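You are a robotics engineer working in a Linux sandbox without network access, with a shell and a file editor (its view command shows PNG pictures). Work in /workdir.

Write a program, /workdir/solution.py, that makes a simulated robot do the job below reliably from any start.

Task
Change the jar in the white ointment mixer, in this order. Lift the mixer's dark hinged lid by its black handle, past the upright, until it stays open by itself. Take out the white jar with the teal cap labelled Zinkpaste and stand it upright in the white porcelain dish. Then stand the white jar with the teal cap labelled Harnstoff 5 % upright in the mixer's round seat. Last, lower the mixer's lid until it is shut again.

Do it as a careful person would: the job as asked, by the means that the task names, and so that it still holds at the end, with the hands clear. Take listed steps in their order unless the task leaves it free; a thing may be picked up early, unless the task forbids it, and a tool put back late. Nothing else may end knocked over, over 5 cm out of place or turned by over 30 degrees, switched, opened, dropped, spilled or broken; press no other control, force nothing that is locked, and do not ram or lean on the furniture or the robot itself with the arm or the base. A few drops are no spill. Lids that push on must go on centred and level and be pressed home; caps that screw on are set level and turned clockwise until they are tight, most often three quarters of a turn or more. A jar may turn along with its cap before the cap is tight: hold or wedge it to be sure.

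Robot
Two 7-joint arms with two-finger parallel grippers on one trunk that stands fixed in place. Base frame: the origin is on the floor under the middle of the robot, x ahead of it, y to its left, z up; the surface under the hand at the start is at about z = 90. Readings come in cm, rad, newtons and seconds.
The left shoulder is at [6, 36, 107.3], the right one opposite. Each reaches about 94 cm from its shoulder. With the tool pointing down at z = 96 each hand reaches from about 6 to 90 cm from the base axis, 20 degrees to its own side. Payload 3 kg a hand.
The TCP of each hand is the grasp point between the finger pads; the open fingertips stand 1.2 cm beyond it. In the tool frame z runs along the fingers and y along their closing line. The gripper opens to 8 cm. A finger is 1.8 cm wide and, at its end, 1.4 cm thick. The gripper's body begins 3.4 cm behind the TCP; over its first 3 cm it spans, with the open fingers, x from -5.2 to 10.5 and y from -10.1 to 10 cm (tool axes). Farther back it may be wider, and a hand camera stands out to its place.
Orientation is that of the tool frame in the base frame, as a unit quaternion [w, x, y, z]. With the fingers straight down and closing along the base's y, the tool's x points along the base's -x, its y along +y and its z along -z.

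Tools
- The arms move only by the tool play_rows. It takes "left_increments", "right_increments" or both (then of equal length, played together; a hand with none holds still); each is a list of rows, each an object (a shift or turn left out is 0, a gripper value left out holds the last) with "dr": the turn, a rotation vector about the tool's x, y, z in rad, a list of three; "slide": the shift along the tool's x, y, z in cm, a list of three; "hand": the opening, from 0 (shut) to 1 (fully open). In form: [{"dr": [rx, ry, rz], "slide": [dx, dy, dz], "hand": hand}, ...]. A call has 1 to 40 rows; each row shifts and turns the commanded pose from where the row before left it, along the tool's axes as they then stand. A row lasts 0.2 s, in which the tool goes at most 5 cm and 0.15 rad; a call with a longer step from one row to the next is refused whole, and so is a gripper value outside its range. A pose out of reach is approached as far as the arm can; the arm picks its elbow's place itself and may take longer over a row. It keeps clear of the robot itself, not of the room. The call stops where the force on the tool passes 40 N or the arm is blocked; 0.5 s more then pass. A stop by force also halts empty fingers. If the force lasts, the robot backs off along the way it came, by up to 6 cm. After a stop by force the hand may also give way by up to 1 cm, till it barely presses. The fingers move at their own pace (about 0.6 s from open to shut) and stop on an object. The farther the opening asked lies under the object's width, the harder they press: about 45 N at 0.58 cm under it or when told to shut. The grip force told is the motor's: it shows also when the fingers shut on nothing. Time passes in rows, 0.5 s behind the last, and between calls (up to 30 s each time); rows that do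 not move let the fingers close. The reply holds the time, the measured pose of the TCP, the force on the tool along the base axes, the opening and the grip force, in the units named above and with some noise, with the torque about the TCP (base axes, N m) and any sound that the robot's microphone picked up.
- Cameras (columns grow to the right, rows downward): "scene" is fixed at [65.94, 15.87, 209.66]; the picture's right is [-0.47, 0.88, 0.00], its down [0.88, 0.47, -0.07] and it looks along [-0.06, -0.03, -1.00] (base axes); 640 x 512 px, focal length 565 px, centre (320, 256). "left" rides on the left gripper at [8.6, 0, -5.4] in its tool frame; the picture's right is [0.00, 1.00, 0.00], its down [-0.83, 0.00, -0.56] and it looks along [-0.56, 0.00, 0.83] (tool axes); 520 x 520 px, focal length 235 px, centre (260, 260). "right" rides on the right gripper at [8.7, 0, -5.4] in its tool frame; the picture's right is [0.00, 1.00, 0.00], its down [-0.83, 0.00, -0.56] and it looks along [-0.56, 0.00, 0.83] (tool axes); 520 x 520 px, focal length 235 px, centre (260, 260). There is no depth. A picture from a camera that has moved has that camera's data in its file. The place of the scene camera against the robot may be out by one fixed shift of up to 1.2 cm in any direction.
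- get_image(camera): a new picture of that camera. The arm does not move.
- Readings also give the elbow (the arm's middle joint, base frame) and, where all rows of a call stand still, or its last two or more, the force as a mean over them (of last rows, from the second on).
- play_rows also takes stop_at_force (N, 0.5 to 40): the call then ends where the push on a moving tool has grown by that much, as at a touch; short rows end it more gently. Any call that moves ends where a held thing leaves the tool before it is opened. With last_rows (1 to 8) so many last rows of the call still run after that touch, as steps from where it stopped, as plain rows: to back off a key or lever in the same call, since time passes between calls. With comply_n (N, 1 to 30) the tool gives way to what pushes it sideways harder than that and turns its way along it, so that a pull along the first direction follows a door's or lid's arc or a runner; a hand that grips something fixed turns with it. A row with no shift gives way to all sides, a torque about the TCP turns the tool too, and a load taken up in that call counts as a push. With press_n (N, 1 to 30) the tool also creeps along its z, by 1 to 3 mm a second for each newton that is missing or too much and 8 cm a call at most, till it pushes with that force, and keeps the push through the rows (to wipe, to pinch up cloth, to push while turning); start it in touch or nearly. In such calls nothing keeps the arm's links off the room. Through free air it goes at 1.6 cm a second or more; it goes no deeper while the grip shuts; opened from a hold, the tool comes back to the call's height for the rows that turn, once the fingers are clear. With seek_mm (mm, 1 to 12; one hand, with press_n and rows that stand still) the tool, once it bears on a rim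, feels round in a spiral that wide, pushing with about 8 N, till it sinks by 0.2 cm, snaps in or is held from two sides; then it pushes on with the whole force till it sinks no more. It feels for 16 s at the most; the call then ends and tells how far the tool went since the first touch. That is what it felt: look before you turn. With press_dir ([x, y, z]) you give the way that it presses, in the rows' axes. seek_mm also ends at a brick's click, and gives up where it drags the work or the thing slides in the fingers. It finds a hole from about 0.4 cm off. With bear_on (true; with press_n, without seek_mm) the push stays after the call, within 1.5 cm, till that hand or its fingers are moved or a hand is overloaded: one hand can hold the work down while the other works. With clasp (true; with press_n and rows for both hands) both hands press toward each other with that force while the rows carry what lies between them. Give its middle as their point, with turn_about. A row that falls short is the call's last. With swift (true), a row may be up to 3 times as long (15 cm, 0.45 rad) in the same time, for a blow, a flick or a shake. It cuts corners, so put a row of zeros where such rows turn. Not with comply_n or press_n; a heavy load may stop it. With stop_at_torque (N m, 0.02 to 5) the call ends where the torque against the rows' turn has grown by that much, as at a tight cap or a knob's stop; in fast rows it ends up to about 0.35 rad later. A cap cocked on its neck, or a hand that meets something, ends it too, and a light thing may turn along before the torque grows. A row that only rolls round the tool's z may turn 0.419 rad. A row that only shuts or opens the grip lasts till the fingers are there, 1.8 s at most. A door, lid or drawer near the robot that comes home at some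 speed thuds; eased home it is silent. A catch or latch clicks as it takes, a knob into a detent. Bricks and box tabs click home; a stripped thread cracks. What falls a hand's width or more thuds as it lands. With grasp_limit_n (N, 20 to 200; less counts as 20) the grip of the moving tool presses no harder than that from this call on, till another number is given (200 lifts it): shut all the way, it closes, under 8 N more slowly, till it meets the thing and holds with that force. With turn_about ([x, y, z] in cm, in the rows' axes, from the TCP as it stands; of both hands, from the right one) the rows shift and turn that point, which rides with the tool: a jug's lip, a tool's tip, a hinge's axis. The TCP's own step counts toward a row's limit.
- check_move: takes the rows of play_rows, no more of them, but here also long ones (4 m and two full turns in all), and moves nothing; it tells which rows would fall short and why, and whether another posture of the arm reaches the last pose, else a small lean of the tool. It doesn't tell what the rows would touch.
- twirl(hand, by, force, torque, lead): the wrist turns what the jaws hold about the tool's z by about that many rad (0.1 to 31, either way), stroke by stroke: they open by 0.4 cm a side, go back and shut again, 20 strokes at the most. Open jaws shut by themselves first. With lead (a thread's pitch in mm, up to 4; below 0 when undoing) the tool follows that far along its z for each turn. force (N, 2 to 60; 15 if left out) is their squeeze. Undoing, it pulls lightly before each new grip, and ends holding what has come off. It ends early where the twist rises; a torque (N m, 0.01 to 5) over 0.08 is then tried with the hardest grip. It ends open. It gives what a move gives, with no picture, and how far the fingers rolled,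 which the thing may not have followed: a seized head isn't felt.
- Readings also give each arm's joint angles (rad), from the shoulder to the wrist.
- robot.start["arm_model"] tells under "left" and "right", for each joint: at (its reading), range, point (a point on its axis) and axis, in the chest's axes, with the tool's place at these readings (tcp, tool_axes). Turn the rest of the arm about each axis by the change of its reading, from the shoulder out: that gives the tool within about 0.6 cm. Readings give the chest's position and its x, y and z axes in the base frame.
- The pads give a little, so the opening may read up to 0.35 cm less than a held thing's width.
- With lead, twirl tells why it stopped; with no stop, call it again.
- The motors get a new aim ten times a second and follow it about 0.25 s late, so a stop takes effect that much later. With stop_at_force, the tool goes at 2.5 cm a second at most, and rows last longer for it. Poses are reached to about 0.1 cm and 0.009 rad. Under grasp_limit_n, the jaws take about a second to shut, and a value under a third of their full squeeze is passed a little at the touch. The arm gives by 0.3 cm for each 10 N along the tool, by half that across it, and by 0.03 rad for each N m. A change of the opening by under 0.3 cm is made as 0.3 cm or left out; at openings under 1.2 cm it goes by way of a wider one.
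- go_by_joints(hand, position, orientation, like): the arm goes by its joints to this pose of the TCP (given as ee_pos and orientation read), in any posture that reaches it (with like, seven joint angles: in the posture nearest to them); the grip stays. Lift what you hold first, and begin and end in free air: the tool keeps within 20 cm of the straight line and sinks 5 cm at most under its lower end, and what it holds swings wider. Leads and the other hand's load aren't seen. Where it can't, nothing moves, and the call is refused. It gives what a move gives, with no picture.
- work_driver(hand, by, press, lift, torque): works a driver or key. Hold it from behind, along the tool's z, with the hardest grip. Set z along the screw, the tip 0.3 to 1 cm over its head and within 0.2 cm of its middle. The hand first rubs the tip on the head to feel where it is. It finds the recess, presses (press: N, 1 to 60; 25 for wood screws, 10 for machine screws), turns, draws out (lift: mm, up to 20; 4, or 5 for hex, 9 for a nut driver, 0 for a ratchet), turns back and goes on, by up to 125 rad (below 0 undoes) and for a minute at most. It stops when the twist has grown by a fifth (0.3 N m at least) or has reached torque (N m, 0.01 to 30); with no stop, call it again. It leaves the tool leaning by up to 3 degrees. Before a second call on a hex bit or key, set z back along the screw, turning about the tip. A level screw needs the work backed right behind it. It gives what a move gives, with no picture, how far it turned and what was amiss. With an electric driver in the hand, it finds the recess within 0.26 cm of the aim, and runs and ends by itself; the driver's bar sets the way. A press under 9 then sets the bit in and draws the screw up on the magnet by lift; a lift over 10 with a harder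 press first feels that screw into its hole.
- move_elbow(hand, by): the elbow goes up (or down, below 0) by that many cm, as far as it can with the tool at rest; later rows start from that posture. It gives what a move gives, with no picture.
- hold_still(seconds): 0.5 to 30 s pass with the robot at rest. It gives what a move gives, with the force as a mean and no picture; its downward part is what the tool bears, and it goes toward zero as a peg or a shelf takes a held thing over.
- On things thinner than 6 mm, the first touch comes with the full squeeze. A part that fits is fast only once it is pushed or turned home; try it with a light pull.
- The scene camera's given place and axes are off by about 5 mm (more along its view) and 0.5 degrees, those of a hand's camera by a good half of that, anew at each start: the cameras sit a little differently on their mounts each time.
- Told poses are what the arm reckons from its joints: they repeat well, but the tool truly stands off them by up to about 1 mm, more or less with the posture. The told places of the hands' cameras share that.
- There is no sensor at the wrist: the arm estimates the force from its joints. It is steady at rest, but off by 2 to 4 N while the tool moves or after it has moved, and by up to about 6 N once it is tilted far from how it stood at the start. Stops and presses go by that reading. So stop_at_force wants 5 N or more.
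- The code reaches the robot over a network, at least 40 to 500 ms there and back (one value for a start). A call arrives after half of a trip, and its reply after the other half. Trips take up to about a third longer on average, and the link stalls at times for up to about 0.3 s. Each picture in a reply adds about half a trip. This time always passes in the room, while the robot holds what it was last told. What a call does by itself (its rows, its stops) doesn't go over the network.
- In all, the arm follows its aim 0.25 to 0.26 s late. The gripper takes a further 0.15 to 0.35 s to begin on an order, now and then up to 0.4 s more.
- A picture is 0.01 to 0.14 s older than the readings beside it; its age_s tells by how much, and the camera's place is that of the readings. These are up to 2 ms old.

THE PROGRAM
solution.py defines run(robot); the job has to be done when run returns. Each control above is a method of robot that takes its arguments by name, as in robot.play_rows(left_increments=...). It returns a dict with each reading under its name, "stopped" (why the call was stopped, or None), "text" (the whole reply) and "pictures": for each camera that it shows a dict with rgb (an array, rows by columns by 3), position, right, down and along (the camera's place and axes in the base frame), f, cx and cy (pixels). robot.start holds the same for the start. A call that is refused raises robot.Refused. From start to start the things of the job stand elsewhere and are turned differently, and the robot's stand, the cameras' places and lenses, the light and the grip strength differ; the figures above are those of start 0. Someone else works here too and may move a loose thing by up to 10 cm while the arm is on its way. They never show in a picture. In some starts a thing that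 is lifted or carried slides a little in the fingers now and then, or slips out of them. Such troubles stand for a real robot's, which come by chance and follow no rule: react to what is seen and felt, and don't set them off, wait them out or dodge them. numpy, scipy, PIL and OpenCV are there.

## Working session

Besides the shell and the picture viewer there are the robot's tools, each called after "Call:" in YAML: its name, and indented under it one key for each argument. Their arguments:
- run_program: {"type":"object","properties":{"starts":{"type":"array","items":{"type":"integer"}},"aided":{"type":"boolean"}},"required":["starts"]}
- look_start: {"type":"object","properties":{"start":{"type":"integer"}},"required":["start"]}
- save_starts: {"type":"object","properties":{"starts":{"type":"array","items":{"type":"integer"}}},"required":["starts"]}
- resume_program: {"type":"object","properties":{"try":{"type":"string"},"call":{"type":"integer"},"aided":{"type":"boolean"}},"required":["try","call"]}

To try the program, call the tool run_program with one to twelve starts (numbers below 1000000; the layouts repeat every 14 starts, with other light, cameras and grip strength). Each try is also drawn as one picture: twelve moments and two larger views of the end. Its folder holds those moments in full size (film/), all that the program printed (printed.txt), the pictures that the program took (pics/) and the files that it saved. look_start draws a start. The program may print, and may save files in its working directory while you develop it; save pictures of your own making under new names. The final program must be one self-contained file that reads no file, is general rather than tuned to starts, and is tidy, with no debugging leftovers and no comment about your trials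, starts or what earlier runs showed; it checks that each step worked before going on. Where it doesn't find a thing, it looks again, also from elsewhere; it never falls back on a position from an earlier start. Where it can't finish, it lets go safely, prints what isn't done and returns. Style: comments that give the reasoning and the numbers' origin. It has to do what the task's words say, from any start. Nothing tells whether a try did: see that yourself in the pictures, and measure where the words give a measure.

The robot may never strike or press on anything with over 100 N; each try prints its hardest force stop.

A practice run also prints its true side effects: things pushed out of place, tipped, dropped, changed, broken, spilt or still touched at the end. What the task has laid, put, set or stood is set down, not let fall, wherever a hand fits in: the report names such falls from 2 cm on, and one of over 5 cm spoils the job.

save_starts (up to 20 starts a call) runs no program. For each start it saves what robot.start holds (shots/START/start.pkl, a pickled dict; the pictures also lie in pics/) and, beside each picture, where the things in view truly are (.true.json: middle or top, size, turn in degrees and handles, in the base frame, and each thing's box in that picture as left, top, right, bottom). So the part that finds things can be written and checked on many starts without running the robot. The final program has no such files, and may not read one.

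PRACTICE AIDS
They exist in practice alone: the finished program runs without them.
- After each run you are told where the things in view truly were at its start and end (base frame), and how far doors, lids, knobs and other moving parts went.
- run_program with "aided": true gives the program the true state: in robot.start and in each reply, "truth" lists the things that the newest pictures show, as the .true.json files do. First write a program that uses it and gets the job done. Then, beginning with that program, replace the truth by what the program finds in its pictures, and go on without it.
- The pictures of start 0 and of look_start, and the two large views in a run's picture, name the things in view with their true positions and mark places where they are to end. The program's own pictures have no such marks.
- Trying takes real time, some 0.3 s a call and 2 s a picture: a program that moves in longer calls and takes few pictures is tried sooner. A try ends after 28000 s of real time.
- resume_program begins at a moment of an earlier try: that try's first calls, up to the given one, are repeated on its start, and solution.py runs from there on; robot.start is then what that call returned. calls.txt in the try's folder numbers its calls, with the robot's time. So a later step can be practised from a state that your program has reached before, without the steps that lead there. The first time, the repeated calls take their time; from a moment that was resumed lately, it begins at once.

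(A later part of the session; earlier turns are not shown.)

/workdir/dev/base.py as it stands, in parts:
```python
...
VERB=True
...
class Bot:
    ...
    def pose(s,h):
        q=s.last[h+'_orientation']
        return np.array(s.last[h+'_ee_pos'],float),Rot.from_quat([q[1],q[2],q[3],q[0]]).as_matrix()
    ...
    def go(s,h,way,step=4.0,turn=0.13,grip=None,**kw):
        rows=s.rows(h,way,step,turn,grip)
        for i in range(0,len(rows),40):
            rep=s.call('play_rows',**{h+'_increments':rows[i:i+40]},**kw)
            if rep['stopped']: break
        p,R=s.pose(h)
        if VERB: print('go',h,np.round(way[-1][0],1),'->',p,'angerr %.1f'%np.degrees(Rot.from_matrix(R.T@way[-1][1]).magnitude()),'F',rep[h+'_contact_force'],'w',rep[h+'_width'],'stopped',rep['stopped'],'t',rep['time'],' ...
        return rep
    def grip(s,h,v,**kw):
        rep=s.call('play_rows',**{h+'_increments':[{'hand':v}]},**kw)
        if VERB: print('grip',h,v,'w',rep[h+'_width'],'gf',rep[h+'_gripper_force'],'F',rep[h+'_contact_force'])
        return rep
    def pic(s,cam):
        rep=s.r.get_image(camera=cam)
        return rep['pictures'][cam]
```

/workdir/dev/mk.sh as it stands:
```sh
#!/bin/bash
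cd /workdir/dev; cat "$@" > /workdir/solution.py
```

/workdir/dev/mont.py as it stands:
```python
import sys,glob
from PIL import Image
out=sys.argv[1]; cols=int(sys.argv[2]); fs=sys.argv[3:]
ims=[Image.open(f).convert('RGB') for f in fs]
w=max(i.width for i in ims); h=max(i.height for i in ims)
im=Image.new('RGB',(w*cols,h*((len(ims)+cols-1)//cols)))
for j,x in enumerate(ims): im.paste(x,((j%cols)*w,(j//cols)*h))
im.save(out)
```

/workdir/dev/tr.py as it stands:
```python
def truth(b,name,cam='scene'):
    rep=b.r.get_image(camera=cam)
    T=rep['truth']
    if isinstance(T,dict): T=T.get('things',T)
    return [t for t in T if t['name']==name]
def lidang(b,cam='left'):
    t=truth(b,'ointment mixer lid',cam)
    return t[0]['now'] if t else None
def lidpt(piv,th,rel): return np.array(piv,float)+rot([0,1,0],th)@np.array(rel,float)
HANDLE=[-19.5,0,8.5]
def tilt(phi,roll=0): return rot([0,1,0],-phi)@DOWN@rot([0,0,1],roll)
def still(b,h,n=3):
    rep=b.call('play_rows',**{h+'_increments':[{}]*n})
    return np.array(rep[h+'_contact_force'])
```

View /workdir/pics/a.png

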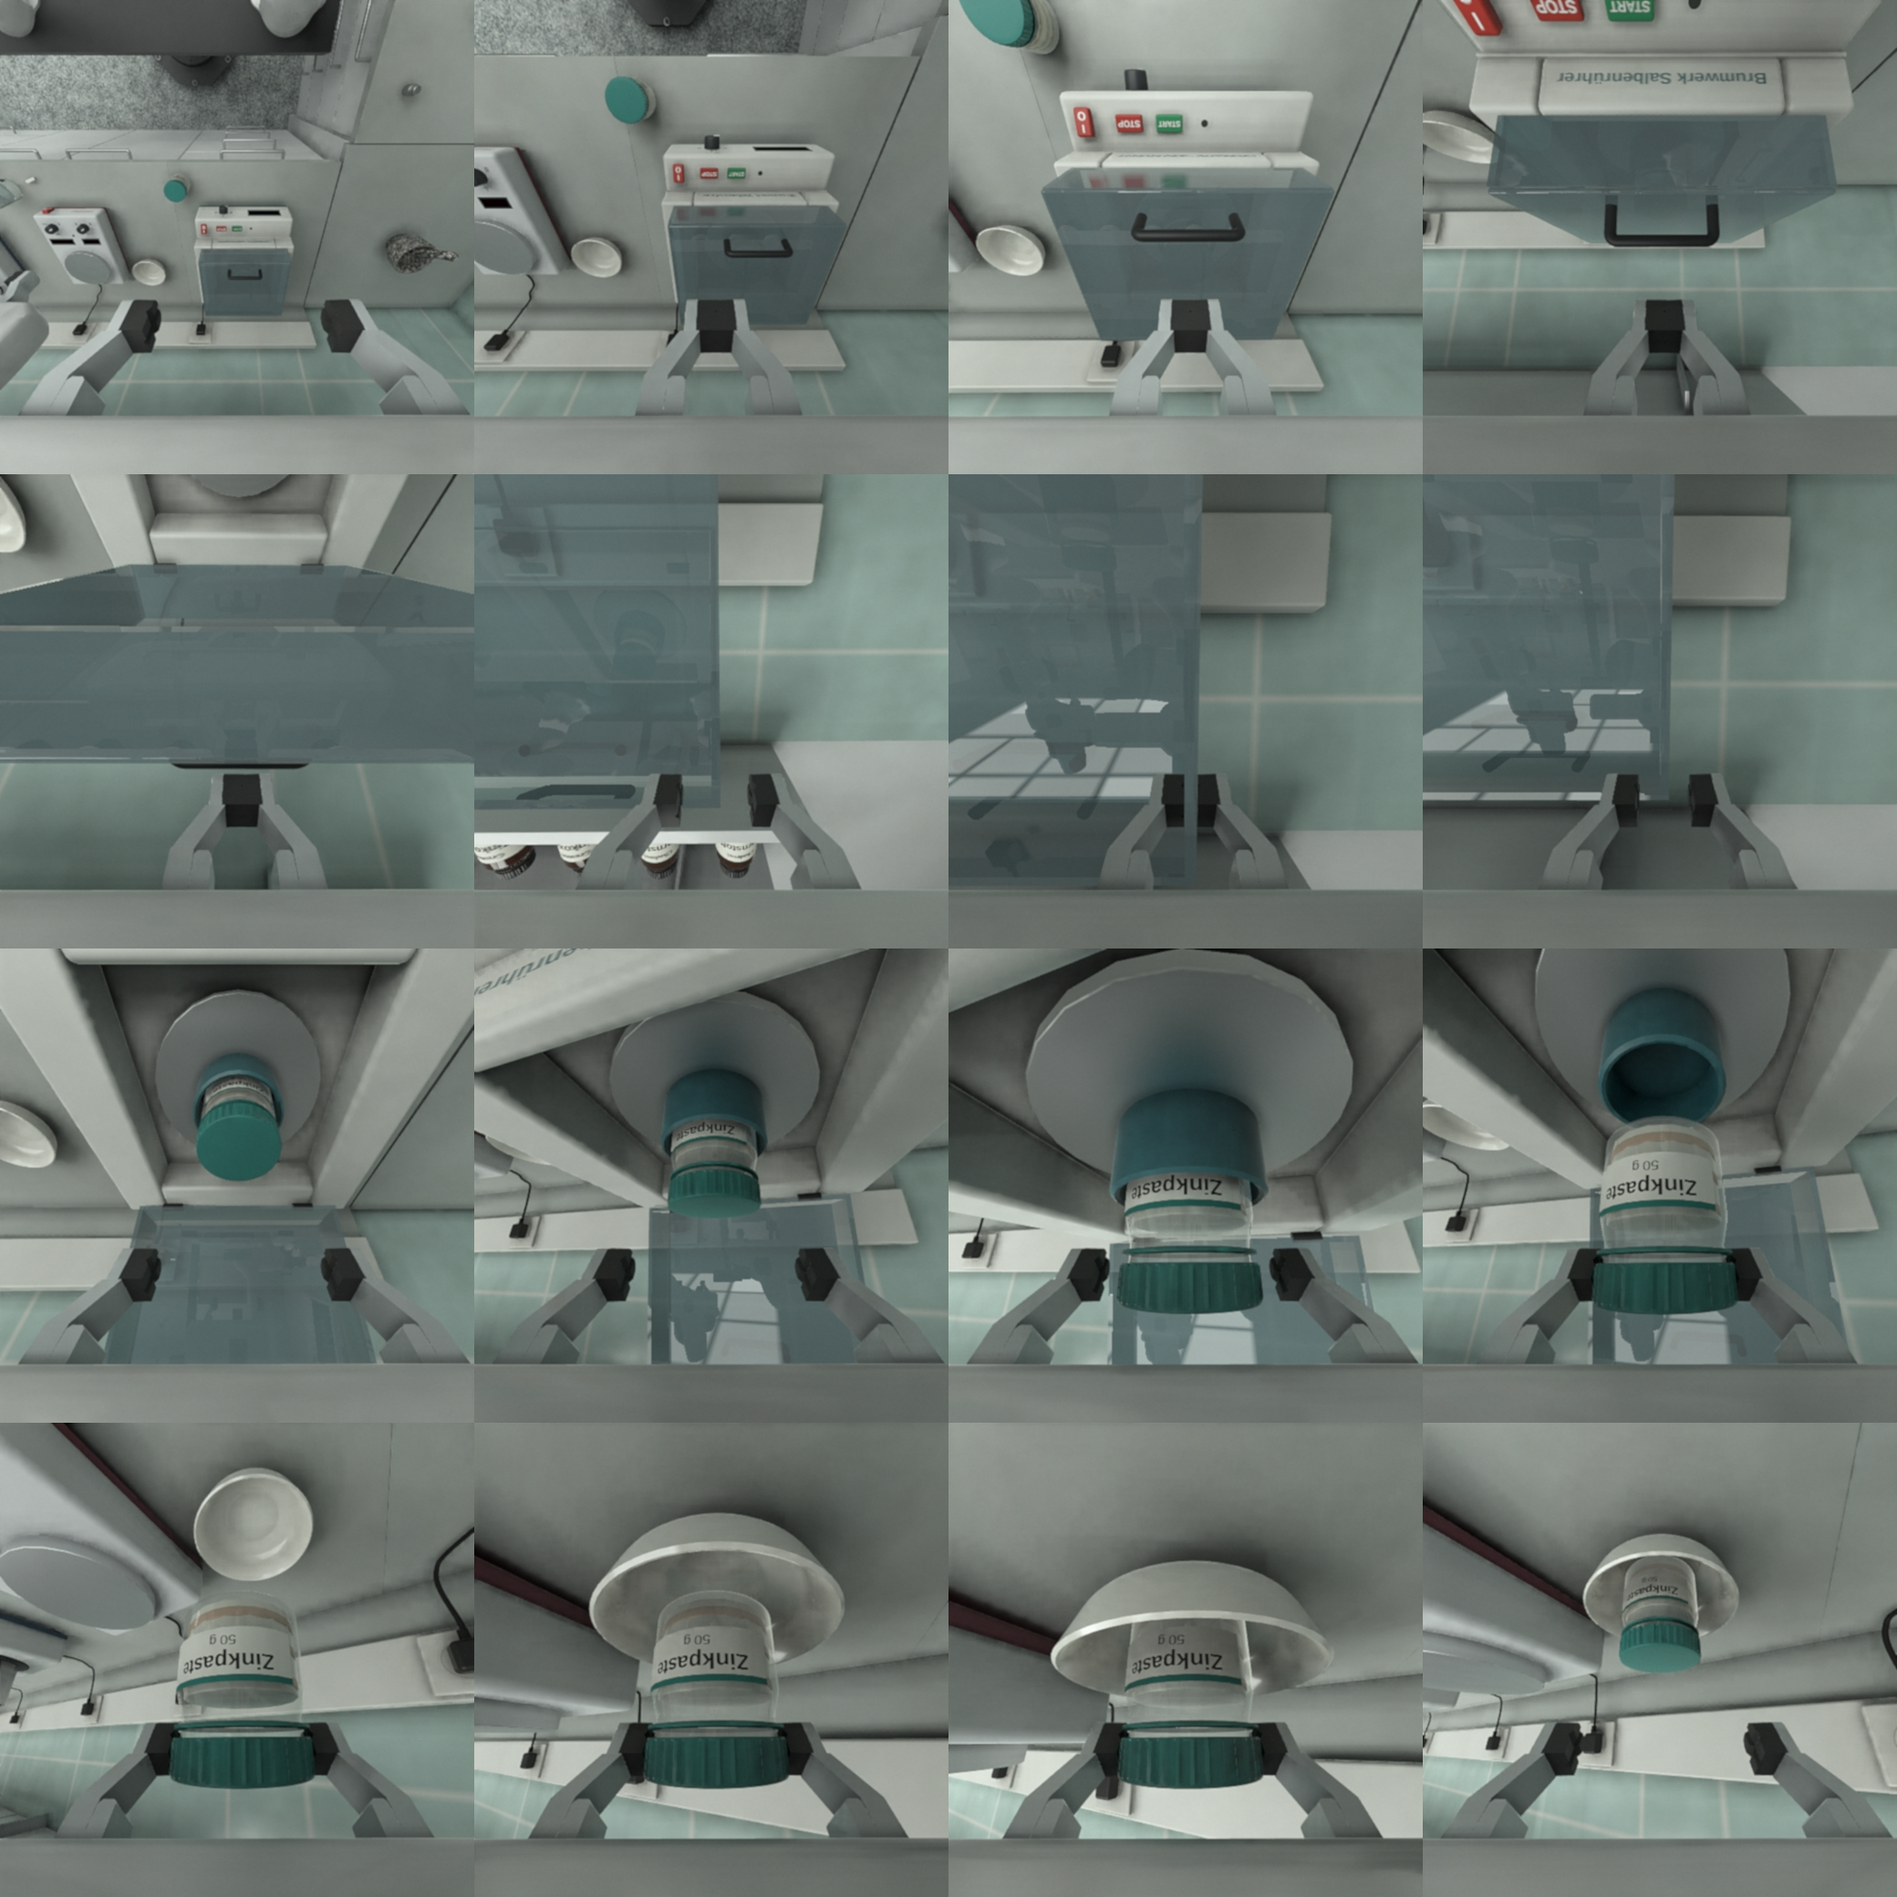

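View /workdir/runs/009_start12/film.png

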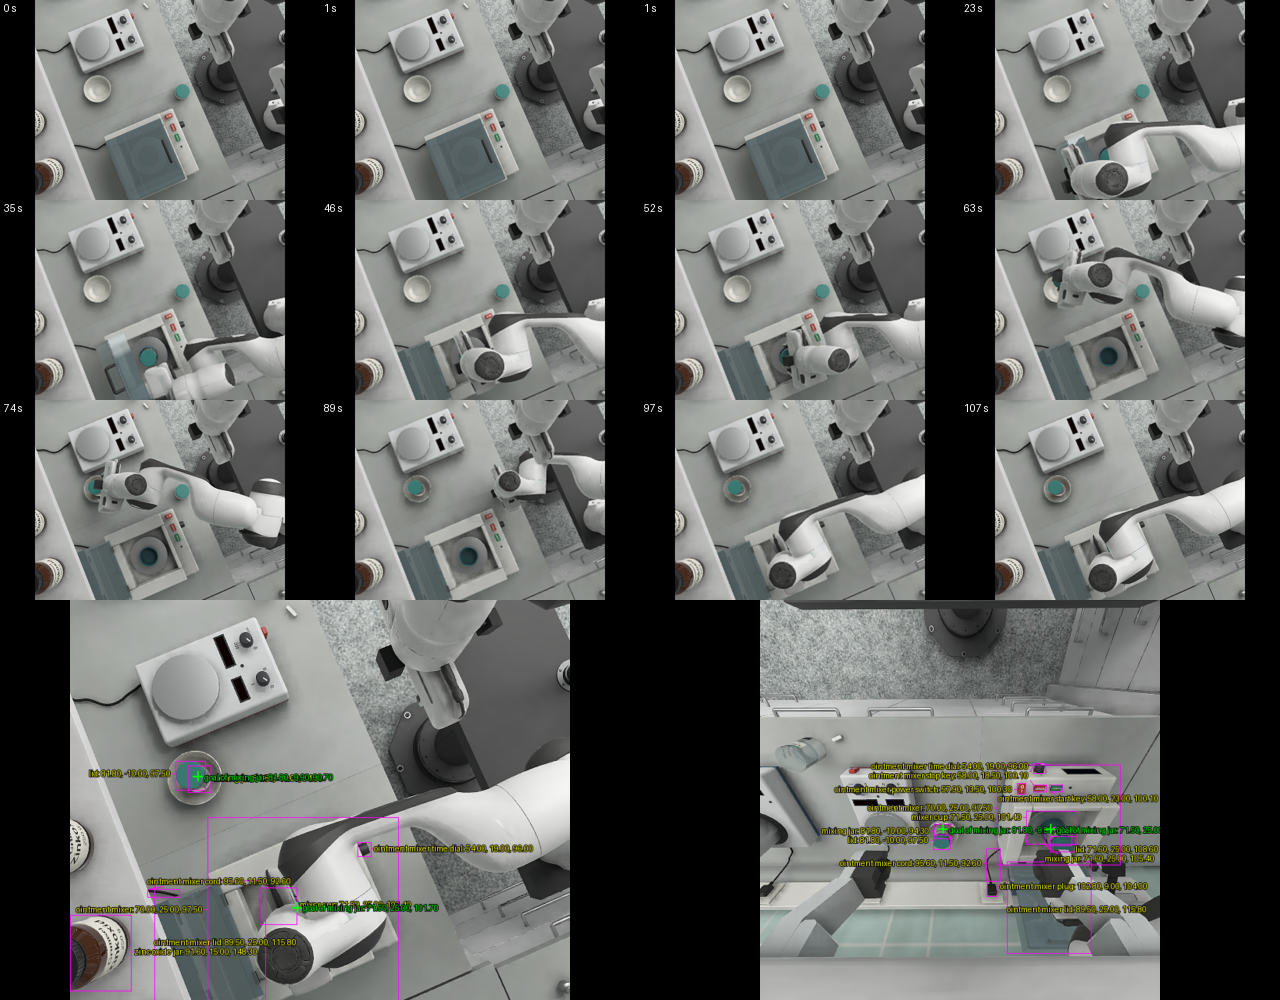

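```bash
cd /workdir/dev; cat > e6.py <<'EOF'
def hookpose(piv,t,psi,gap=0.0,deep=-0.2):
    R=tilt(psi-t)
    return lidpt(piv,t,HANDLE)+R[:,2]*deep+R[:,0]*(1.45+gap),R
def pushpose(piv,t,back=0.0):
    psi=np.interp(t,[66,80,92],[116,124,135]); R=tilt(psi-t)
    c=2.5*np.cos(np.radians(psi))+2.95*np.sin(np.radians(psi))
    off=min(0,c-0.95-0.25)
    return lidpt(piv,t,HANDLE)-R[:,2]*(1.7+back)+R[:,0]*off,R
def run(robot):
    global VERB
    b=Bot(robot); L='left'; VERB=False
    piv=truth(b,'ointment mixer lid')[0]['pivot']
    b.go(L,[([piv[0]-24,piv[1],124],tilt(0))],grip=0)
    p,R=hookpose(piv,0,45)
    b.go(L,[(p+[-5,0,6],R)],grip=0)
    b.go(L,[(p+[-1.2,0,2],R),(p+[-1.2,0,0],R),(p+[-0.3,0,0],R)],stop_at_force=15)
    rep=b.go(L,[hookpose(piv,t,45+t*50/66) for t in np.linspace(0,66,23)[1:]],stop_at_force=22)
    if rep['stopped']: print(rep['stopped']); return
    b.go(L,[hookpose(piv,66,95,0.25),hookpose(piv,66,95,0.25,-3)],stop_at_force=15); print('   free',lidang(b))
    b.go(L,[pushpose(piv,66,1.5)],step=1,turn=0.07,stop_at_force=15); print('   ready',lidang(b))
    t0=66
    for t in (72,78,82,85,88,91):
        w=[pushpose(piv,u) for u in np.linspace(t0,t,4)]
        rep=b.go(L,w,step=1,turn=0.07,stop_at_force=15); a=lidang(b); F=still(b,L,5); a2=lidang(b)
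        print(t,'lid',a,a2,'err',np.round(b.pose(L)[0]-w[-1][0],2),'F',F,rep['stopped'],'q4',rep['left_joint angles'][3], [l for l in rep['text'].split('\n') if 'sound' in l.lower() or 'thud' in l])
        t0=t
        if rep['stopped'] or (a2 or 0)>t+4: break
    b.pic('scene')
    p,R=b.pose(L)
    b.go(L,[(p-R[:,2]*3,R),(p-R[:,2]*3+[-8,0,2],R)],step=2); still(b,L,10); print('end',lidang(b))
EOF
./mk.sh base.py tr.py e6.py
```

```text
(no output)
```

Call:
run_program:
  starts: [0,12,14]
  aided: true

```text
start 0: the program ran to its end; ended at 54 s after 37 calls; force stops 2, the hardest at 44 N; side effects: none; picture: runs/012_start0/film.png
truly, at the start (base frame, cm): ointment mixer lid middle [72.3, 30.0, 109.6], turned to -0.0 degrees (shut 0.0, open 100.0); catch dish top [82.6, -4.1, 90.7], turned 18.0 degrees; mixing jar middle [48.0, 11.0, 93.6], turned -90.0 degrees; lid middle [48.0, 11.0, 96.8], turned -90.0 degrees
truly, at the end (base frame, cm): ointment mixer lid middle [89.5, 30.0, 115.8], turned to 100.0 degrees (shut 0.0, open 100.0); mixing jar middle [71.5, 30.0, 105.4], turned -90.0 degrees; catch dish top [82.6, -4.1, 90.7], turned 18.0 degrees; mixing jar middle [48.0, 11.0, 93.6], turned -90.0 degrees; mixer cup seat top [71.5, 30.0, 101.7], turned -90.0 degrees; zinc oxide jar middle [91.6, 20.0, 148.3], turned -97.0 degrees; lid middle [71.5, 30.0, 108.6], turned -90.0 degrees; zinc oxide jar middle [91.5, 7.1, 148.3], turned -90.0 degrees; mixer cup middle [71.5, 30.0, 101.4], turned to 0.0 degrees (shut 0.0, open 360.0); lid middle [91.5, 7.1, 154.2], turned -90.0 degrees; ointment mixer middle [70.0, 30.0, 97.5], turned -90.0 degrees; ointment mixer plug middle [102.8, 14.0, 104.0], turned -90.0 degrees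; ointment mixer start key middle [58.0, 28.0, 100.1], slid to -0.0 (shut 0.0, open 0.2); ointment mixer stop key middle [58.0, 23.5, 100.1], slid to -0.0 (shut 0.0, open 0.2); salicylic acid jar middle [91.6, -5.7, 148.3], turned -76.0 degrees; ointment mixer power switch middle [57.9, 18.5, 100.3], turned to -12.0 degrees (shut -12.0, open 12.0)
truly, parts that move: ointment mixer lid turns from 0 (shut) to 100 (open) degrees: -0 at the start, -0 to 100 on the way, 100 at the end; ointment mixer start key slides from 0 (shut) to 2 (open) mm: -0 at the start, -0 to -0 on the way, -0 at the end; ointment mixer stop key slides from 0 (shut) to 2 (open) mm: -0 at the start, -0 to -0 on the way, -0 at the end; ointment mixer power switch turns from -12 (shut) to 12 (open) degrees: -12 at the start, -12 to -12 on the way, -12 at the end; ointment mixer time dial turns from 0 (shut) to 180 (open) degrees: 0 at the start, 0 to 0 on the way, 0 at the end; making bench first unit first drawer slides from 0 (shut) to 430 (open) mm: 0 at the start, 0 to 0 on the way, 0 at the end; mixer cup turns from 0 (shut) to 360 (open) degrees: 0 at the start, 0 to 0 on the way, 0 at the end
   free 65.6
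   ready 65.6
72 lid 72.3 72.3 err [-0.02 -0.01 -0.06] F [-2.3  0.9  0.9] None q4 1.428 []
78 lid 78.2 78.2 err [-0.03  0.05  0.01] F [-1.3  0.2  2.6] None q4 1.236 []
82 lid 82.3 82.3 err [0.02 0.02 0.04] F [-1.4  0.   2.3] None q4 1.119 []
85 lid 85.2 85.2 err [-0.    0.04  0.01] F [-1.6  1.6  3.6] None q4 1.005 []
88 lid 88.3 88.3 err [-0.02 -0.1   0.01] F [-1.7 -0.8  3.6] None q4 0.885 []
91 lid 91.5 92.0 err [-0.12  0.09  0.37] F [-3.1 -0.9  0.5] stopped in row 4 (left hand): the force on the tool passed its limit at 44 N (the readings are from after the stop); the commanded pose is now the measured one q4 0.819 []
end 100.0

start 12: the program ran to its end; ended at 56 s after 37 calls; force stops 1, the hardest at 129 N; side effects: none; picture: runs/012_start12/film.png
truly, at the start (base frame, cm): ointment mixer lid middle [72.3, 25.0, 109.6], turned to -0.0 degrees (shut 0.0, open 100.0); catch dish top [81.8, -9.9, 90.7], turned 76.0 degrees; mixing jar middle [48.0, 6.0, 93.6], turned -90.0 degrees; lid middle [48.0, 6.0, 96.8], turned -90.0 degrees; ointment mixer power switch middle [57.9, 13.5, 100.3], turned to -12.0 degrees (shut -12.0, open 12.0)
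truly, at the end (base frame, cm): ointment mixer lid middle [89.5, 25.0, 115.8], turned to 100.0 degrees (shut 0.0, open 100.0); mixing jar middle [71.5, 25.0, 105.4], turned -90.0 degrees; catch dish top [81.8, -9.9, 90.7], turned 76.0 degrees; mixing jar middle [48.0, 6.0, 93.6], turned -90.0 degrees; mixer cup seat top [71.5, 25.0, 101.7], turned -90.0 degrees; zinc oxide jar middle [91.6, 15.0, 148.3], turned -97.0 degrees; lid middle [71.5, 25.0, 108.6], turned -90.0 degrees; lid middle [91.6, 15.0, 154.2], turned -97.0 degrees; zinc oxide jar middle [91.5, 2.1, 148.3], turned -90.0 degrees; mixer cup middle [71.5, 25.0, 101.4], turned to -0.0 degrees (shut 0.0, open 360.0); ointment mixer middle [70.0, 25.0, 97.5], turned -90.0 degrees; ointment mixer plug middle [102.8, 9.0, 104.0], turned -90.0 degrees; ointment mixer start key middle [58.0, 23.0, 100.1], slid to -0.0 (shut 0.0, open 0.2); ointment mixer stop key middle [58.0, 18.5, 100.1], slid to -0.0 (shut 0.0, open 0.2); ointment mixer power switch middle [57.9, 13.5, 100.3], turned to -12.0 degrees (shut -12.0, open 12.0); lid middle [48.0, 6.0, 96.8], turned -90.0 degrees
truly, parts that move: ointment mixer lid turns from 0 (shut) to 100 (open) degrees: -0 at the start, -0 to 100 on the way, 100 at the end; ointment mixer power switch turns from -12 (shut) to 12 (open) degrees: -12 at the start, -12 to -12 on the way, -12 at the end; ointment mixer start key slides from 0 (shut) to 2 (open) mm: -0 at the start, -0 to -0 on the way, -0 at the end; ointment mixer stop key slides from 0 (shut) to 2 (open) mm: -0 at the start, -0 to -0 on the way, -0 at the end; ointment mixer time dial turns from 0 (shut) to 180 (open) degrees: 0 at the start, 0 to 0 on the way, 0 at the end; making bench first unit first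 drawer slides from 0 (shut) to 430 (open) mm: 0 at the start, 0 to 0 on the way, 0 at the end; mixer cup turns from 0 (shut) to 360 (open) degrees: -0 at the start, -0 to -0 on the way, -0 at the end
   free 65.8
   ready 65.8
72 lid 72.3 72.3 err [ 0.06  0.06 -0.04] F [ 1.7 -4.1  2.4] None q4 1.382 []
78 lid 78.2 78.2 err [-0.03 -0.01  0.02] F [ 1.6 -3.5  2.1] None q4 1.204 []
82 lid 82.3 82.3 err [ 0.01 -0.01 -0.04] F [ 3.1 -2.8  2.2] None q4 1.063 []
85 lid 85.1 85.1 err [-0.04 -0.03  0.03] F [ 2.  -2.2  2.4] None q4 0.944 []
88 lid 88.8 88.8 err [0.02 0.05 0.06] F [ 3.9 -1.6  5.3] None q4 0.803 []
91 lid 90.6 90.4 err [-0.69 -0.17  0.41] F [ 6.9 -4.3  6.1] stopped in row 4 (left hand): the force on the tool passed its limit at 129 N (the readings are from after the stop); the commanded pose is now the measured one q4 0.735 []
end 100.0

start 14: the program ran to its end; ended at 58 s after 37 calls; force stops 2, the hardest at 77 N; side effects: none; picture: runs/012_start14/film.png
truly, at the start (base frame, cm): ointment mixer lid middle [72.3, 30.0, 109.6], turned to -0.0 degrees (shut 0.0, open 100.0); catch dish top [82.6, -4.1, 90.7], turned 18.0 degrees; mixing jar middle [48.0, 11.0, 93.6], turned -90.0 degrees
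truly, at the end (base frame, cm): ointment mixer lid middle [89.5, 30.0, 115.8], turned to 100.0 degrees (shut 0.0, open 100.0); mixing jar middle [71.5, 30.0, 105.4], turned -90.0 degrees; catch dish top [82.6, -4.1, 90.7], turned 18.0 degrees; mixing jar middle [48.0, 11.0, 93.6], turned -90.0 degrees; mixer cup seat top [71.5, 30.0, 101.7], turned -90.0 degrees; urea jar middle [91.4, 32.8, 148.3], turned -100.0 degrees; zinc oxide jar middle [91.6, 20.0, 148.3], turned -97.0 degrees; lid middle [71.5, 30.0, 108.6], turned -90.0 degrees; lid middle [91.6, 20.0, 154.2], turned -97.0 degrees; zinc oxide jar middle [91.5, 7.1, 148.3], turned -90.0 degrees; mixer cup middle [71.5, 30.0, 101.4], turned to -0.0 degrees (shut 0.0, open 360.0); lid middle [91.5, 7.1, 154.2], turned -90.0 degrees; ointment mixer middle [70.0, 30.0, 97.5], turned -90.0 degrees; ointment mixer plug middle [102.8, 14.0, 104.0], turned -90.0 degrees; ointment mixer start key middle [58.0, 28.0, 100.1], slid to -0.0 (shut 0.0, open 0.2); ointment mixer stop key middle [58.0, 23.5, 100.1], slid to -0.0 (shut 0.0, open 0.2)
truly, parts that move: ointment mixer lid turns from 0 (shut) to 100 (open) degrees: -0 at the start, -0 to 100 on the way, 100 at the end; ointment mixer start key slides from 0 (shut) to 2 (open) mm: -0 at the start, -0 to -0 on the way, -0 at the end; ointment mixer stop key slides from 0 (shut) to 2 (open) mm: -0 at the start, -0 to -0 on the way, -0 at the end; ointment mixer power switch turns from -12 (shut) to 12 (open) degrees: -12 at the start, -12 to -12 on the way, -12 at the end; ointment mixer time dial turns from 0 (shut) to 180 (open) degrees: 0 at the start, 0 to 0 on the way, 0 at the end; making bench first unit first drawer slides from 0 (shut) to 430 (open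) mm: 0 at the start, 0 to 0 on the way, 0 at the end; mixer cup turns from 0 (shut) to 360 (open) degrees: -0 at the start, -0 to -0 on the way, -0 at the end
   free 65.4
   ready 65.4
72 lid 72.0 72.1 err [-0.05  0.07 -0.01] F [ 0.5 -0.7  0. ] None q4 1.433 []
78 lid 78.4 78.4 err [ 0.01 -0.07 -0.02] F [-0.4 -1.  -1.4] None q4 1.239 []
82 lid 82.3 82.3 err [0.02 0.05 0.03] F [ 1.2 -2.6 -1. ] None q4 1.103 []
85 lid 85.4 85.4 err [-0.02 -0.02  0.02] F [-0.2 -2.1 -2.6] None q4 1.025 []
88 lid 88.7 88.7 err [ 0.04 -0.01 -0.02] F [ 1.6 -1.4 -1.5] None q4 0.885 []
91 lid 90.6 90.7 err [-0.67 -0.06  0.42] F [ 0.9 -1.9 -0.5] stopped in row 4 (left hand): the force on the tool passed its limit at 77 N (the readings are from after the stop); the commanded pose is now the measured one q4 0.841 []
end 100.0
```

```bash
cd /workdir; tail -12 runs/012_start12/calls.txt; tail -8 runs/012_start0/calls.txt; ls runs/012_start12/pics | tail; python3 dev/mont.py pics/a.png 3 $(ls runs/012_start12/pics/*_left.png | tail -3) $(ls runs/012_start12/pics/*_scene.png | tail -1) $(ls runs/012_start0/pics/*_scene.png | tail -1) $(ls runs/012_start14/pics/*_scene.png | tail -1)
```

```text
26 43.6 s play_rows
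27 43.9 s get_image
28 45.8 s play_rows
29 46.1 s get_image
30 47.6 s play_rows
31 47.9 s get_image
32 49.8 s play_rows
33 50.1 s get_image
34 50.4 s get_image
35 52.7 s play_rows
36 55.4 s play_rows
37 55.7 s get_image
30 45.3 s play_rows
31 45.5 s get_image
32 47.0 s play_rows
33 47.1 s get_image
34 47.4 s get_image
35 50.4 s play_rows
36 53.8 s play_rows
37 54.0 s get_image
035_left.json
035_left.png
037_left.json
037_left.png
039_left.json
039_left.png
040_scene.json
040_scene.png
043_left.json
043_left.png
```

View /workdir/pics/a.png

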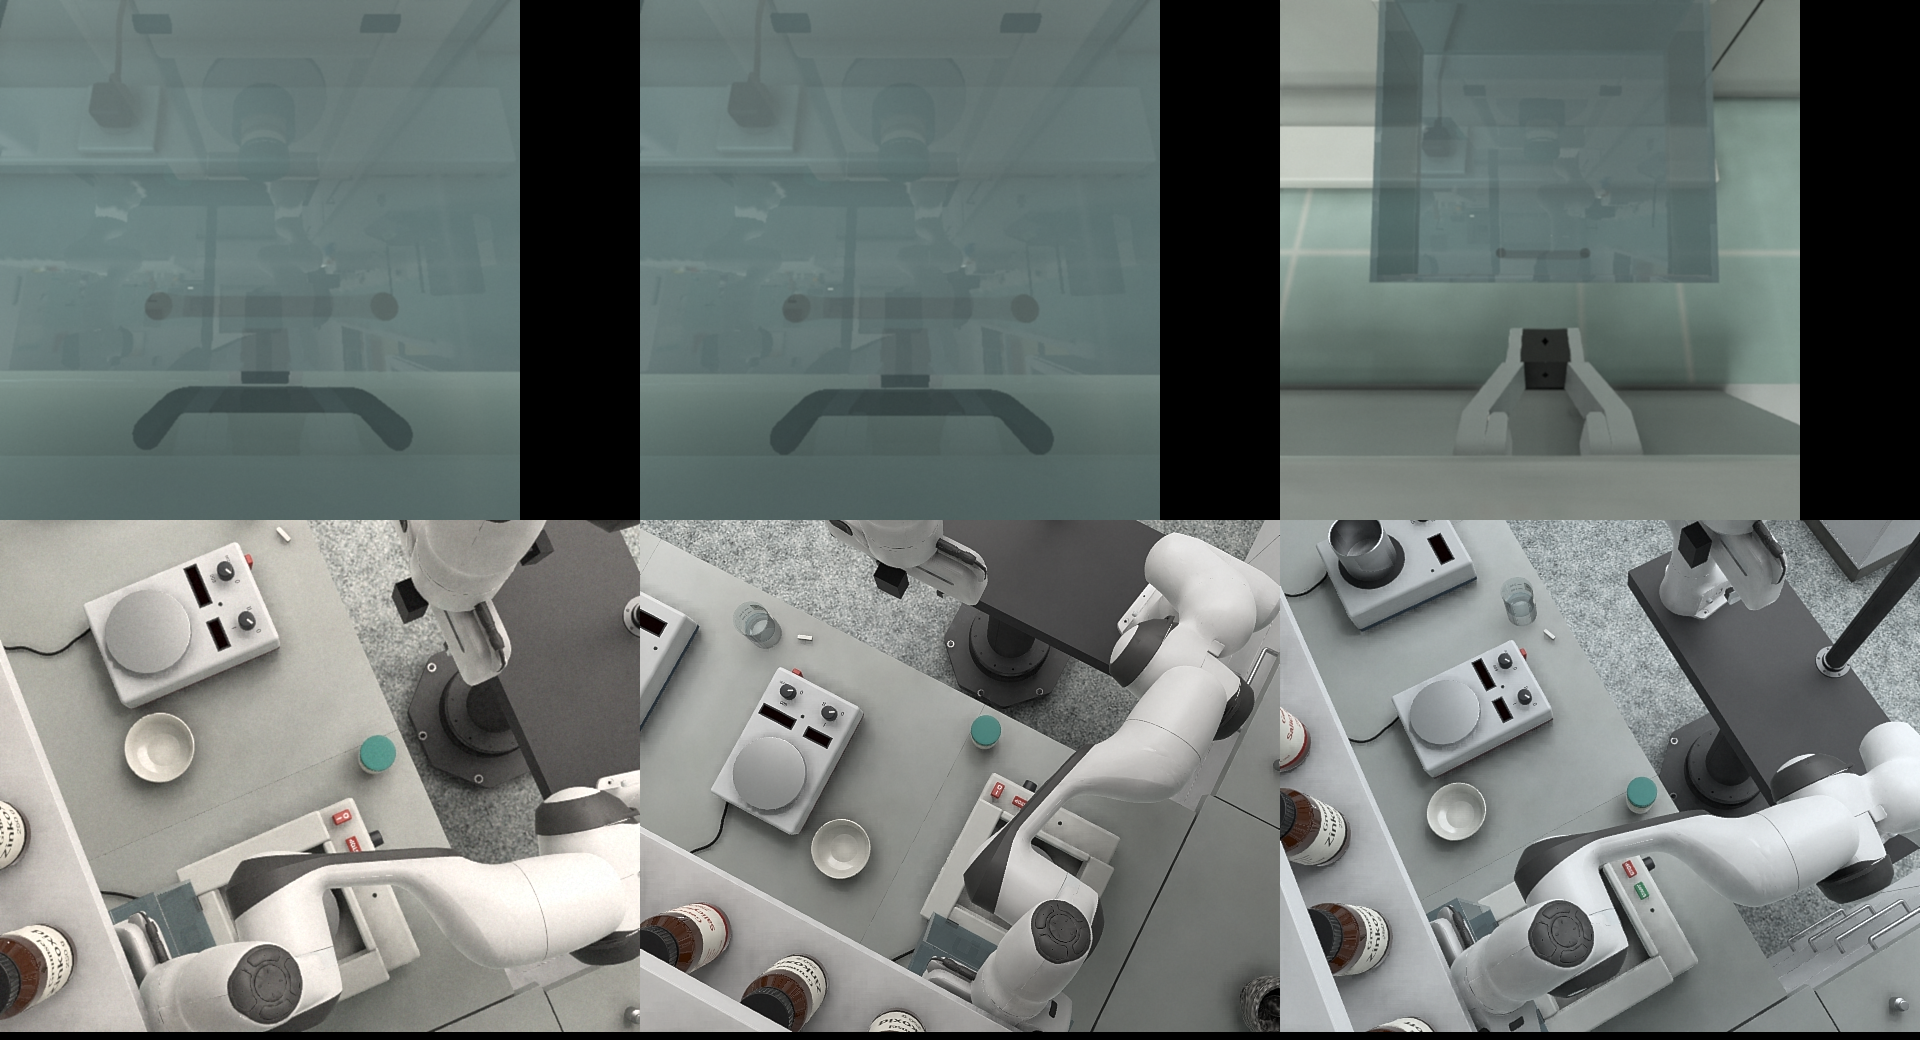

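```bash
cd /workdir/dev; cat > e7.py <<'EOF'
def hookpose(piv,t,psi,gap=0.0,deep=-0.2):
    R=tilt(psi-t)
    return lidpt(piv,t,HANDLE)+R[:,2]*deep+R[:,0]*(1.45+gap),R
def pushpose(piv,t,back=0.0,m=0.15):
    psi=t+np.interp(t,[66,80,92],[50,47,50]); R=tilt(psi-t)
    c=2.5*np.cos(np.radians(psi))+2.95*np.sin(np.radians(psi))
    off=min(0,c-0.95-m); h=max(0,-off-0.9)
    return lidpt(piv,t,HANDLE)-R[:,2]*(1.2+np.sqrt(0.25-h*h)+back)+R[:,0]*off,R
def wallpose(piv,t,back=0.0):
    R=tilt(np.interp(t,[66,100],[76,62]))
    return lidpt(piv,t,[-18.5,11.72,0.4])-R[:,2]*back,R
def run(robot):
    global VERB
    b=Bot(robot); L='left'; VERB=False
    piv=truth(b,'ointment mixer lid')[0]['pivot']
    b.go(L,[([piv[0]-24,piv[1],124],tilt(0))],grip=0)
    p,R=hookpose(piv,0,45)
    b.go(L,[(p+[-5,0,6],R)],grip=0)
    b.go(L,[(p+[-1.2,0,2],R),(p+[-1.2,0,0],R),(p+[-0.3,0,0],R)],stop_at_force=15)
    rep=b.go(L,[hookpose(piv,t,45+t*50/66) for t in np.linspace(0,66,23)[1:]],stop_at_force=22)
    if rep['stopped']: print(rep['stopped']); return
    b.go(L,[hookpose(piv,66,95,0.25),hookpose(piv,66,95,0.25,-3)],stop_at_force=15)
    b.go(L,[pushpose(piv,66,1.5)],step=1,turn=0.07,stop_at_force=15)
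    t0=66
    for t in (82,86,88,90,92):
        w=[pushpose(piv,u) for u in np.linspace(t0,t,5)]
        rep=b.go(L,w,step=1 if t<85 else 0.15,turn=0.07,stop_at_force=10); a=lidang(b); F=still(b,L,5); a2=lidang(b)
        print(t,'lid',a,a2,'err',np.round(b.pose(L)[0]-w[-1][0],2),'F',F,rep['stopped'],'q4',rep['left_joint angles'][3], 'sound' in rep['text'].lower())
        t0=t
        if rep['stopped'] or (a2 or 0)>t+4: break
    p,R=b.pose(L)
    rep=b.go(L,[(p-R[:,2]*3-R[:,0]*0.2,R),(p-R[:,2]*3+[-8,0,1],R)],step=1,stop_at_force=12); print(rep['stopped'],lidang(b)); still(b,L,10); a=lidang(b); print('end',a)
    p,R=wallpose(piv,a,4)
    b.go(L,[(p+[-4,0,0],R),(p,R)],grip=0.4,step=2,turn=0.07); b.pic(L)
    b.go(L,[wallpose(piv,a)],stop_at_force=10)
    print(b.grip(L,0,grasp_limit_n=20)['left_width'])
    rep=b.go(L,[wallpose(piv,t) for t in np.linspace(a,66,12)[1:]],stop_at_force=18); print(rep['stopped'],lidang(b))
    b.grip(L,0.4); print(lidang(b))
    p,R=wallpose(piv,66,4)
    b.go(L,[(p,R)],step=1); print(lidang(b))
    b.go(L,[(p+[0,0,3],tilt(60)),(p+[0,-6,8],tilt(45))],step=2,turn=0.07); b.pic(L)
    b.go(L,[hookpose(piv,66,95,0.25,-6)],step=2,turn=0.07,grip=0); a=lidang(b); print(a)
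    rep=b.go(L,[hookpose(piv,a,95,0.25,-3),hookpose(piv,a,95,0.25)],step=0.5,stop_at_force=10); print(rep['stopped'],lidang(b))
    for t0,t1 in ((a,50),(50,30),(30,8),(8,0)):
        rep=b.go(L,[hookpose(piv,t,45+t*50/66,0.15) for t in np.linspace(t0,t1,8)[1:]],stop_at_force=22); print(t1,rep['stopped'],lidang(b),still(b,L),'sound' in rep['text'].lower())
    p,R=hookpose(piv,0,45)
    rep=b.go(L,[(p+[-1.2,0,0],R),(p+[-1.2,0,2],R),(p+[-5,0,6],R)],stop_at_force=15); print(rep['stopped'],lidang(b)); print(rep['text'])
EOF
./mk.sh base.py tr.py e7.py
```

```text
(no output)
```

Call:
run_program:
  starts: [1,12]
  aided: true

```text
start 1: the program ran to its end; ended at 107 s after 62 calls; force stops 0; side effects: mixer lid is still touched; picture: runs/013_start1/film.png
truly, at the start (base frame, cm): ointment mixer lid middle [72.3, 25.0, 109.6], turned to -0.0 degrees (shut 0.0, open 100.0); catch dish top [72.8, -1.3, 90.7], turned 12.0 degrees; mixing jar middle [48.0, 6.0, 93.6], turned -90.0 degrees
truly, at the end (base frame, cm): ointment mixer lid middle [72.3, 25.0, 109.6], turned to -0.0 degrees (shut 0.0, open 100.0); catch dish top [72.8, -1.3, 90.7], turned 12.0 degrees; mixing jar middle [48.0, 6.0, 93.6], turned -90.0 degrees; ointment mixer start key middle [58.0, 23.0, 100.1], slid to -0.0 (shut 0.0, open 0.2); ointment mixer stop key middle [58.0, 18.5, 100.1], slid to -0.0 (shut 0.0, open 0.2); ointment mixer power switch middle [57.9, 13.5, 100.3], turned to -12.0 degrees (shut -12.0, open 12.0); ointment mixer middle [70.0, 25.0, 97.5], turned -90.0 degrees; ointment mixer time dial middle [54.0, 19.0, 96.0], turned to 0.0 degrees (shut 0.0, open 180.0); lid middle [48.0, 6.0, 96.8], turned -90.0 degrees; porcelain dish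 middle [72.8, -1.3, 92.1], turned 12.0 degrees; ointment mixer cord middle [95.6, 11.5, 92.6]; ointment mixer plug middle [102.8, 9.0, 104.0], turned -90.0 degrees; making bench first unit first drawer middle [66.0, 28.0, 72.4], slid to 0.0 (shut 0.0, open 43.0)
truly, parts that move: ointment mixer lid turns from 0 (shut) to 100 (open) degrees: -0 at the start, -0 to 92.3 on the way, -0 at the end; ointment mixer start key slides from 0 (shut) to 2 (open) mm: -0 at the start, -0 to -0 on the way, -0 at the end; ointment mixer stop key slides from 0 (shut) to 2 (open) mm: -0 at the start, -0 to -0 on the way, -0 at the end; ointment mixer power switch turns from -12 (shut) to 12 (open) degrees: -12 at the start, -12 to -12 on the way, -12 at the end; ointment mixer time dial turns from 0 (shut) to 180 (open) degrees: 0 at the start, 0 to 0 on the way, 0 at the end; making bench first unit first drawer slides from 0 (shut) to 430 (open) mm: 0 at the start, 0 to 0 on the way, 0 at the end
82 lid 81.9 81.9 err [-0.07  0.04  0.07] F [-1.3 -0.7  4.5] None q4 1.145 False
86 lid 86.2 86.2 err [0.04 0.   0.06] F [-1.2  2.5  6.8] None q4 1.035 False
88 lid 88.1 88.1 err [-0.02  0.    0.05] F [-1.2  0.6  6.6] None q4 0.986 False
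90 lid 90.4 90.4 err [ 0.03 -0.01  0.07] F [-0.8  0.5  5.5] None q4 0.93 False
92 lid 92.3 92.3 err [-0.07 -0.01  0.12] F [0.2 0.  8.1] None q4 0.852 False
None 71.5
end 71.5
0.0
None 2.4
2.4
2.4
2.4
stopped in row 6 (left hand): the force on the tool changed by as much as was asked; the commanded pose now lies on the row's line, as far along as the tool got -0.0
50 None -0.0 [-2.  -2.1  0.7] False
30 None -0.0 [-2.2  0.4  0.3] False
8 None -0.0 [3.2 0.1 2.4] False
0 stopped in row 3 (left hand): the force on the tool changed by as much as was asked; the commanded pose now lies on the row's line, as far along as the tool got -0.0 [ 0.2 -0.1  0.2] False
stopped in row 1 (left hand): the force on the tool changed by as much as was asked; the commanded pose now lies on the row's line, as far along as the tool got -0.0
time: 106.4
left_ee_pos: [63.75, 25.04, 115.97]
left_orientation: [0.377, 0.0, 0.926, -0.003]
left_contact_force: [-0.6, 1.5, 0.7]
left_ft_torque: [-0.02, -0.46, 0.33]
left_width: 0.07
left_gripper_force: 0.3
left_joint angles: [-1.45, 0.92, 1.93, 2.241, -1.543, 0.963, 1.127]
left_elbow: [16.51, 58.29, 128.8]
right_ee_pos: [32.56, -8.15, 144.3]
right_orientation: [0.0, -0.001, 1.0, 0.0]
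right_contact_force: [-0.7, -1.1, 1.5]
right_ft_torque: [0.05, 0.06, -0.08]
right_width: 7.99
right_gripper_force: 0.0
right_joint angles: [0.597, -0.276, 0.15, 1.363, 0.045, 2.053, 0.763]
right_elbow: [4.69, -35.4, 139.89]
left joints allow a turn about the tool's z of: [4.712, -0.873]
chest position: [-0.01, 0.0, 107.3]
chest axes: [[1.0, 0.0, 0.0], [0.0, 1.0, 0.0], [0.0, 0.0, 1.0]]
stopped in row 1 (left hand): the force on the tool changed by as much as was asked; the commanded pose now lies on the row's line, as far along as the tool got

start 12: the program ran to its end; ended at 111 s after 61 calls; force stops 0; side effects: none; picture: runs/013_start12/film.png
truly, at the start (base frame, cm): ointment mixer lid middle [72.3, 25.0, 109.6], turned to -0.0 degrees (shut 0.0, open 100.0); catch dish top [81.8, -9.9, 90.7], turned 76.0 degrees; mixing jar middle [48.0, 6.0, 93.6], turned -90.0 degrees; lid middle [48.0, 6.0, 96.8], turned -90.0 degrees; ointment mixer power switch middle [57.9, 13.5, 100.3], turned to -12.0 degrees (shut -12.0, open 12.0)
truly, at the end (base frame, cm): ointment mixer lid middle [72.3, 25.0, 109.6], turned to -0.0 degrees (shut 0.0, open 100.0); catch dish top [81.8, -9.9, 90.7], turned 76.0 degrees; mixing jar middle [48.0, 6.0, 93.6], turned -90.0 degrees; ointment mixer start key middle [58.0, 23.0, 100.1], slid to -0.0 (shut 0.0, open 0.2); ointment mixer stop key middle [58.0, 18.5, 100.1], slid to -0.0 (shut 0.0, open 0.2); ointment mixer power switch middle [57.9, 13.5, 100.3], turned to -12.0 degrees (shut -12.0, open 12.0); ointment mixer time dial middle [54.0, 19.0, 96.0], turned to 0.0 degrees (shut 0.0, open 180.0); ointment mixer middle [70.0, 25.0, 97.5], turned -90.0 degrees; lid middle [48.0, 6.0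, 96.8], turned -90.0 degrees; zinc oxide jar middle [91.6, 15.0, 148.3], turned -97.0 degrees
truly, parts that move: ointment mixer lid turns from 0 (shut) to 100 (open) degrees: -0 at the start, -0 to 100 on the way, -0 at the end; ointment mixer power switch turns from -12 (shut) to 12 (open) degrees: -12 at the start, -12 to -12 on the way, -12 at the end; ointment mixer start key slides from 0 (shut) to 2 (open) mm: -0 at the start, -0 to -0 on the way, -0 at the end; ointment mixer stop key slides from 0 (shut) to 2 (open) mm: -0 at the start, -0 to -0 on the way, -0 at the end; ointment mixer time dial turns from 0 (shut) to 180 (open) degrees: 0 at the start, 0 to 0 on the way, 0 at the end; making bench first unit first drawer slides from 0 (shut) to 430 (open) mm: 0 at the start, 0 to 0 on the way, 0 at the end; mixer cup turns from 0 (shut) to 360 (open) degrees: -0 at the start, -0 to -0 on the way, -0 at the end
82 lid 81.8 81.8 err [-0.09  0.01  0.05] F [ 2.9 -1.7  5. ] None q4 1.152 False
86 lid 86.2 86.2 err [ 0.07 -0.03  0.03] F [ 4.8 -4.4  5.2] None q4 1.038 False
88 lid 88.0 88.0 err [-0.01  0.03  0.02] F [ 3.3 -3.2  6.3] None q4 0.997 False
90 lid 90.1 90.1 err [0.   0.01 0.  ] F [ 3.7 -2.2  4.6] None q4 0.925 False
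92 lid 92.4 92.4 err [0.02 0.   0.04] F [ 4.1 -1.4  7.4] None q4 0.843 False
None 100.0
end 100.0
0.5
None 66.2
66.2
66.2
66.2
stopped in row 8 (left hand): the force on the tool changed by as much as was asked; the commanded pose now lies on the row's line, as far along as the tool got 66.4
50 None 49.2 [ 2.3 -1.6  2.4] False
30 None 29.5 [ 3.3 -2.   1.1] False
8 None 7.6 [ 2.2 -3.3  3.2] False
0 None 1.7 [ 4.2 -2.9  9. ] False
None -0.0
time: 110.6
left_ee_pos: [57.78, 24.97, 118.85]
left_orientation: [0.384, 0.001, 0.924, 0.002]
left_contact_force: [5.3, -1.9, 2.5]
left_ft_torque: [0.14, 0.68, 0.15]
left_width: 0.0
left_gripper_force: 0.0
left_joint angles: [0.36, -0.414, -0.161, 2.473, -0.604, 0.353, 0.677]
left_elbow: [1.5, 39.1, 139.49]
right_ee_pos: [40.94, -3.19, 137.73]
right_orientation: [0.0, 0.0, 1.0, 0.0]
right_contact_force: [-0.8, 1.1, 0.7]
right_ft_torque: [0.0, -0.06, -0.16]
right_width: 8.01
right_gripper_force: 0.2
right_joint angles: [0.606, -0.113, 0.133, 1.396, 0.016, 1.859, 0.742]
right_elbow: [9.08, -32.51, 139.61]
left joints allow a turn about the tool's z of: [4.712, -2.618]
chest position: [-0.01, -0.0, 107.3]
chest axes: [[1.0, 0.0, 0.0], [0.0, 1.0, 0.0], [0.0, 0.0, 1.0]]
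heard: click
```

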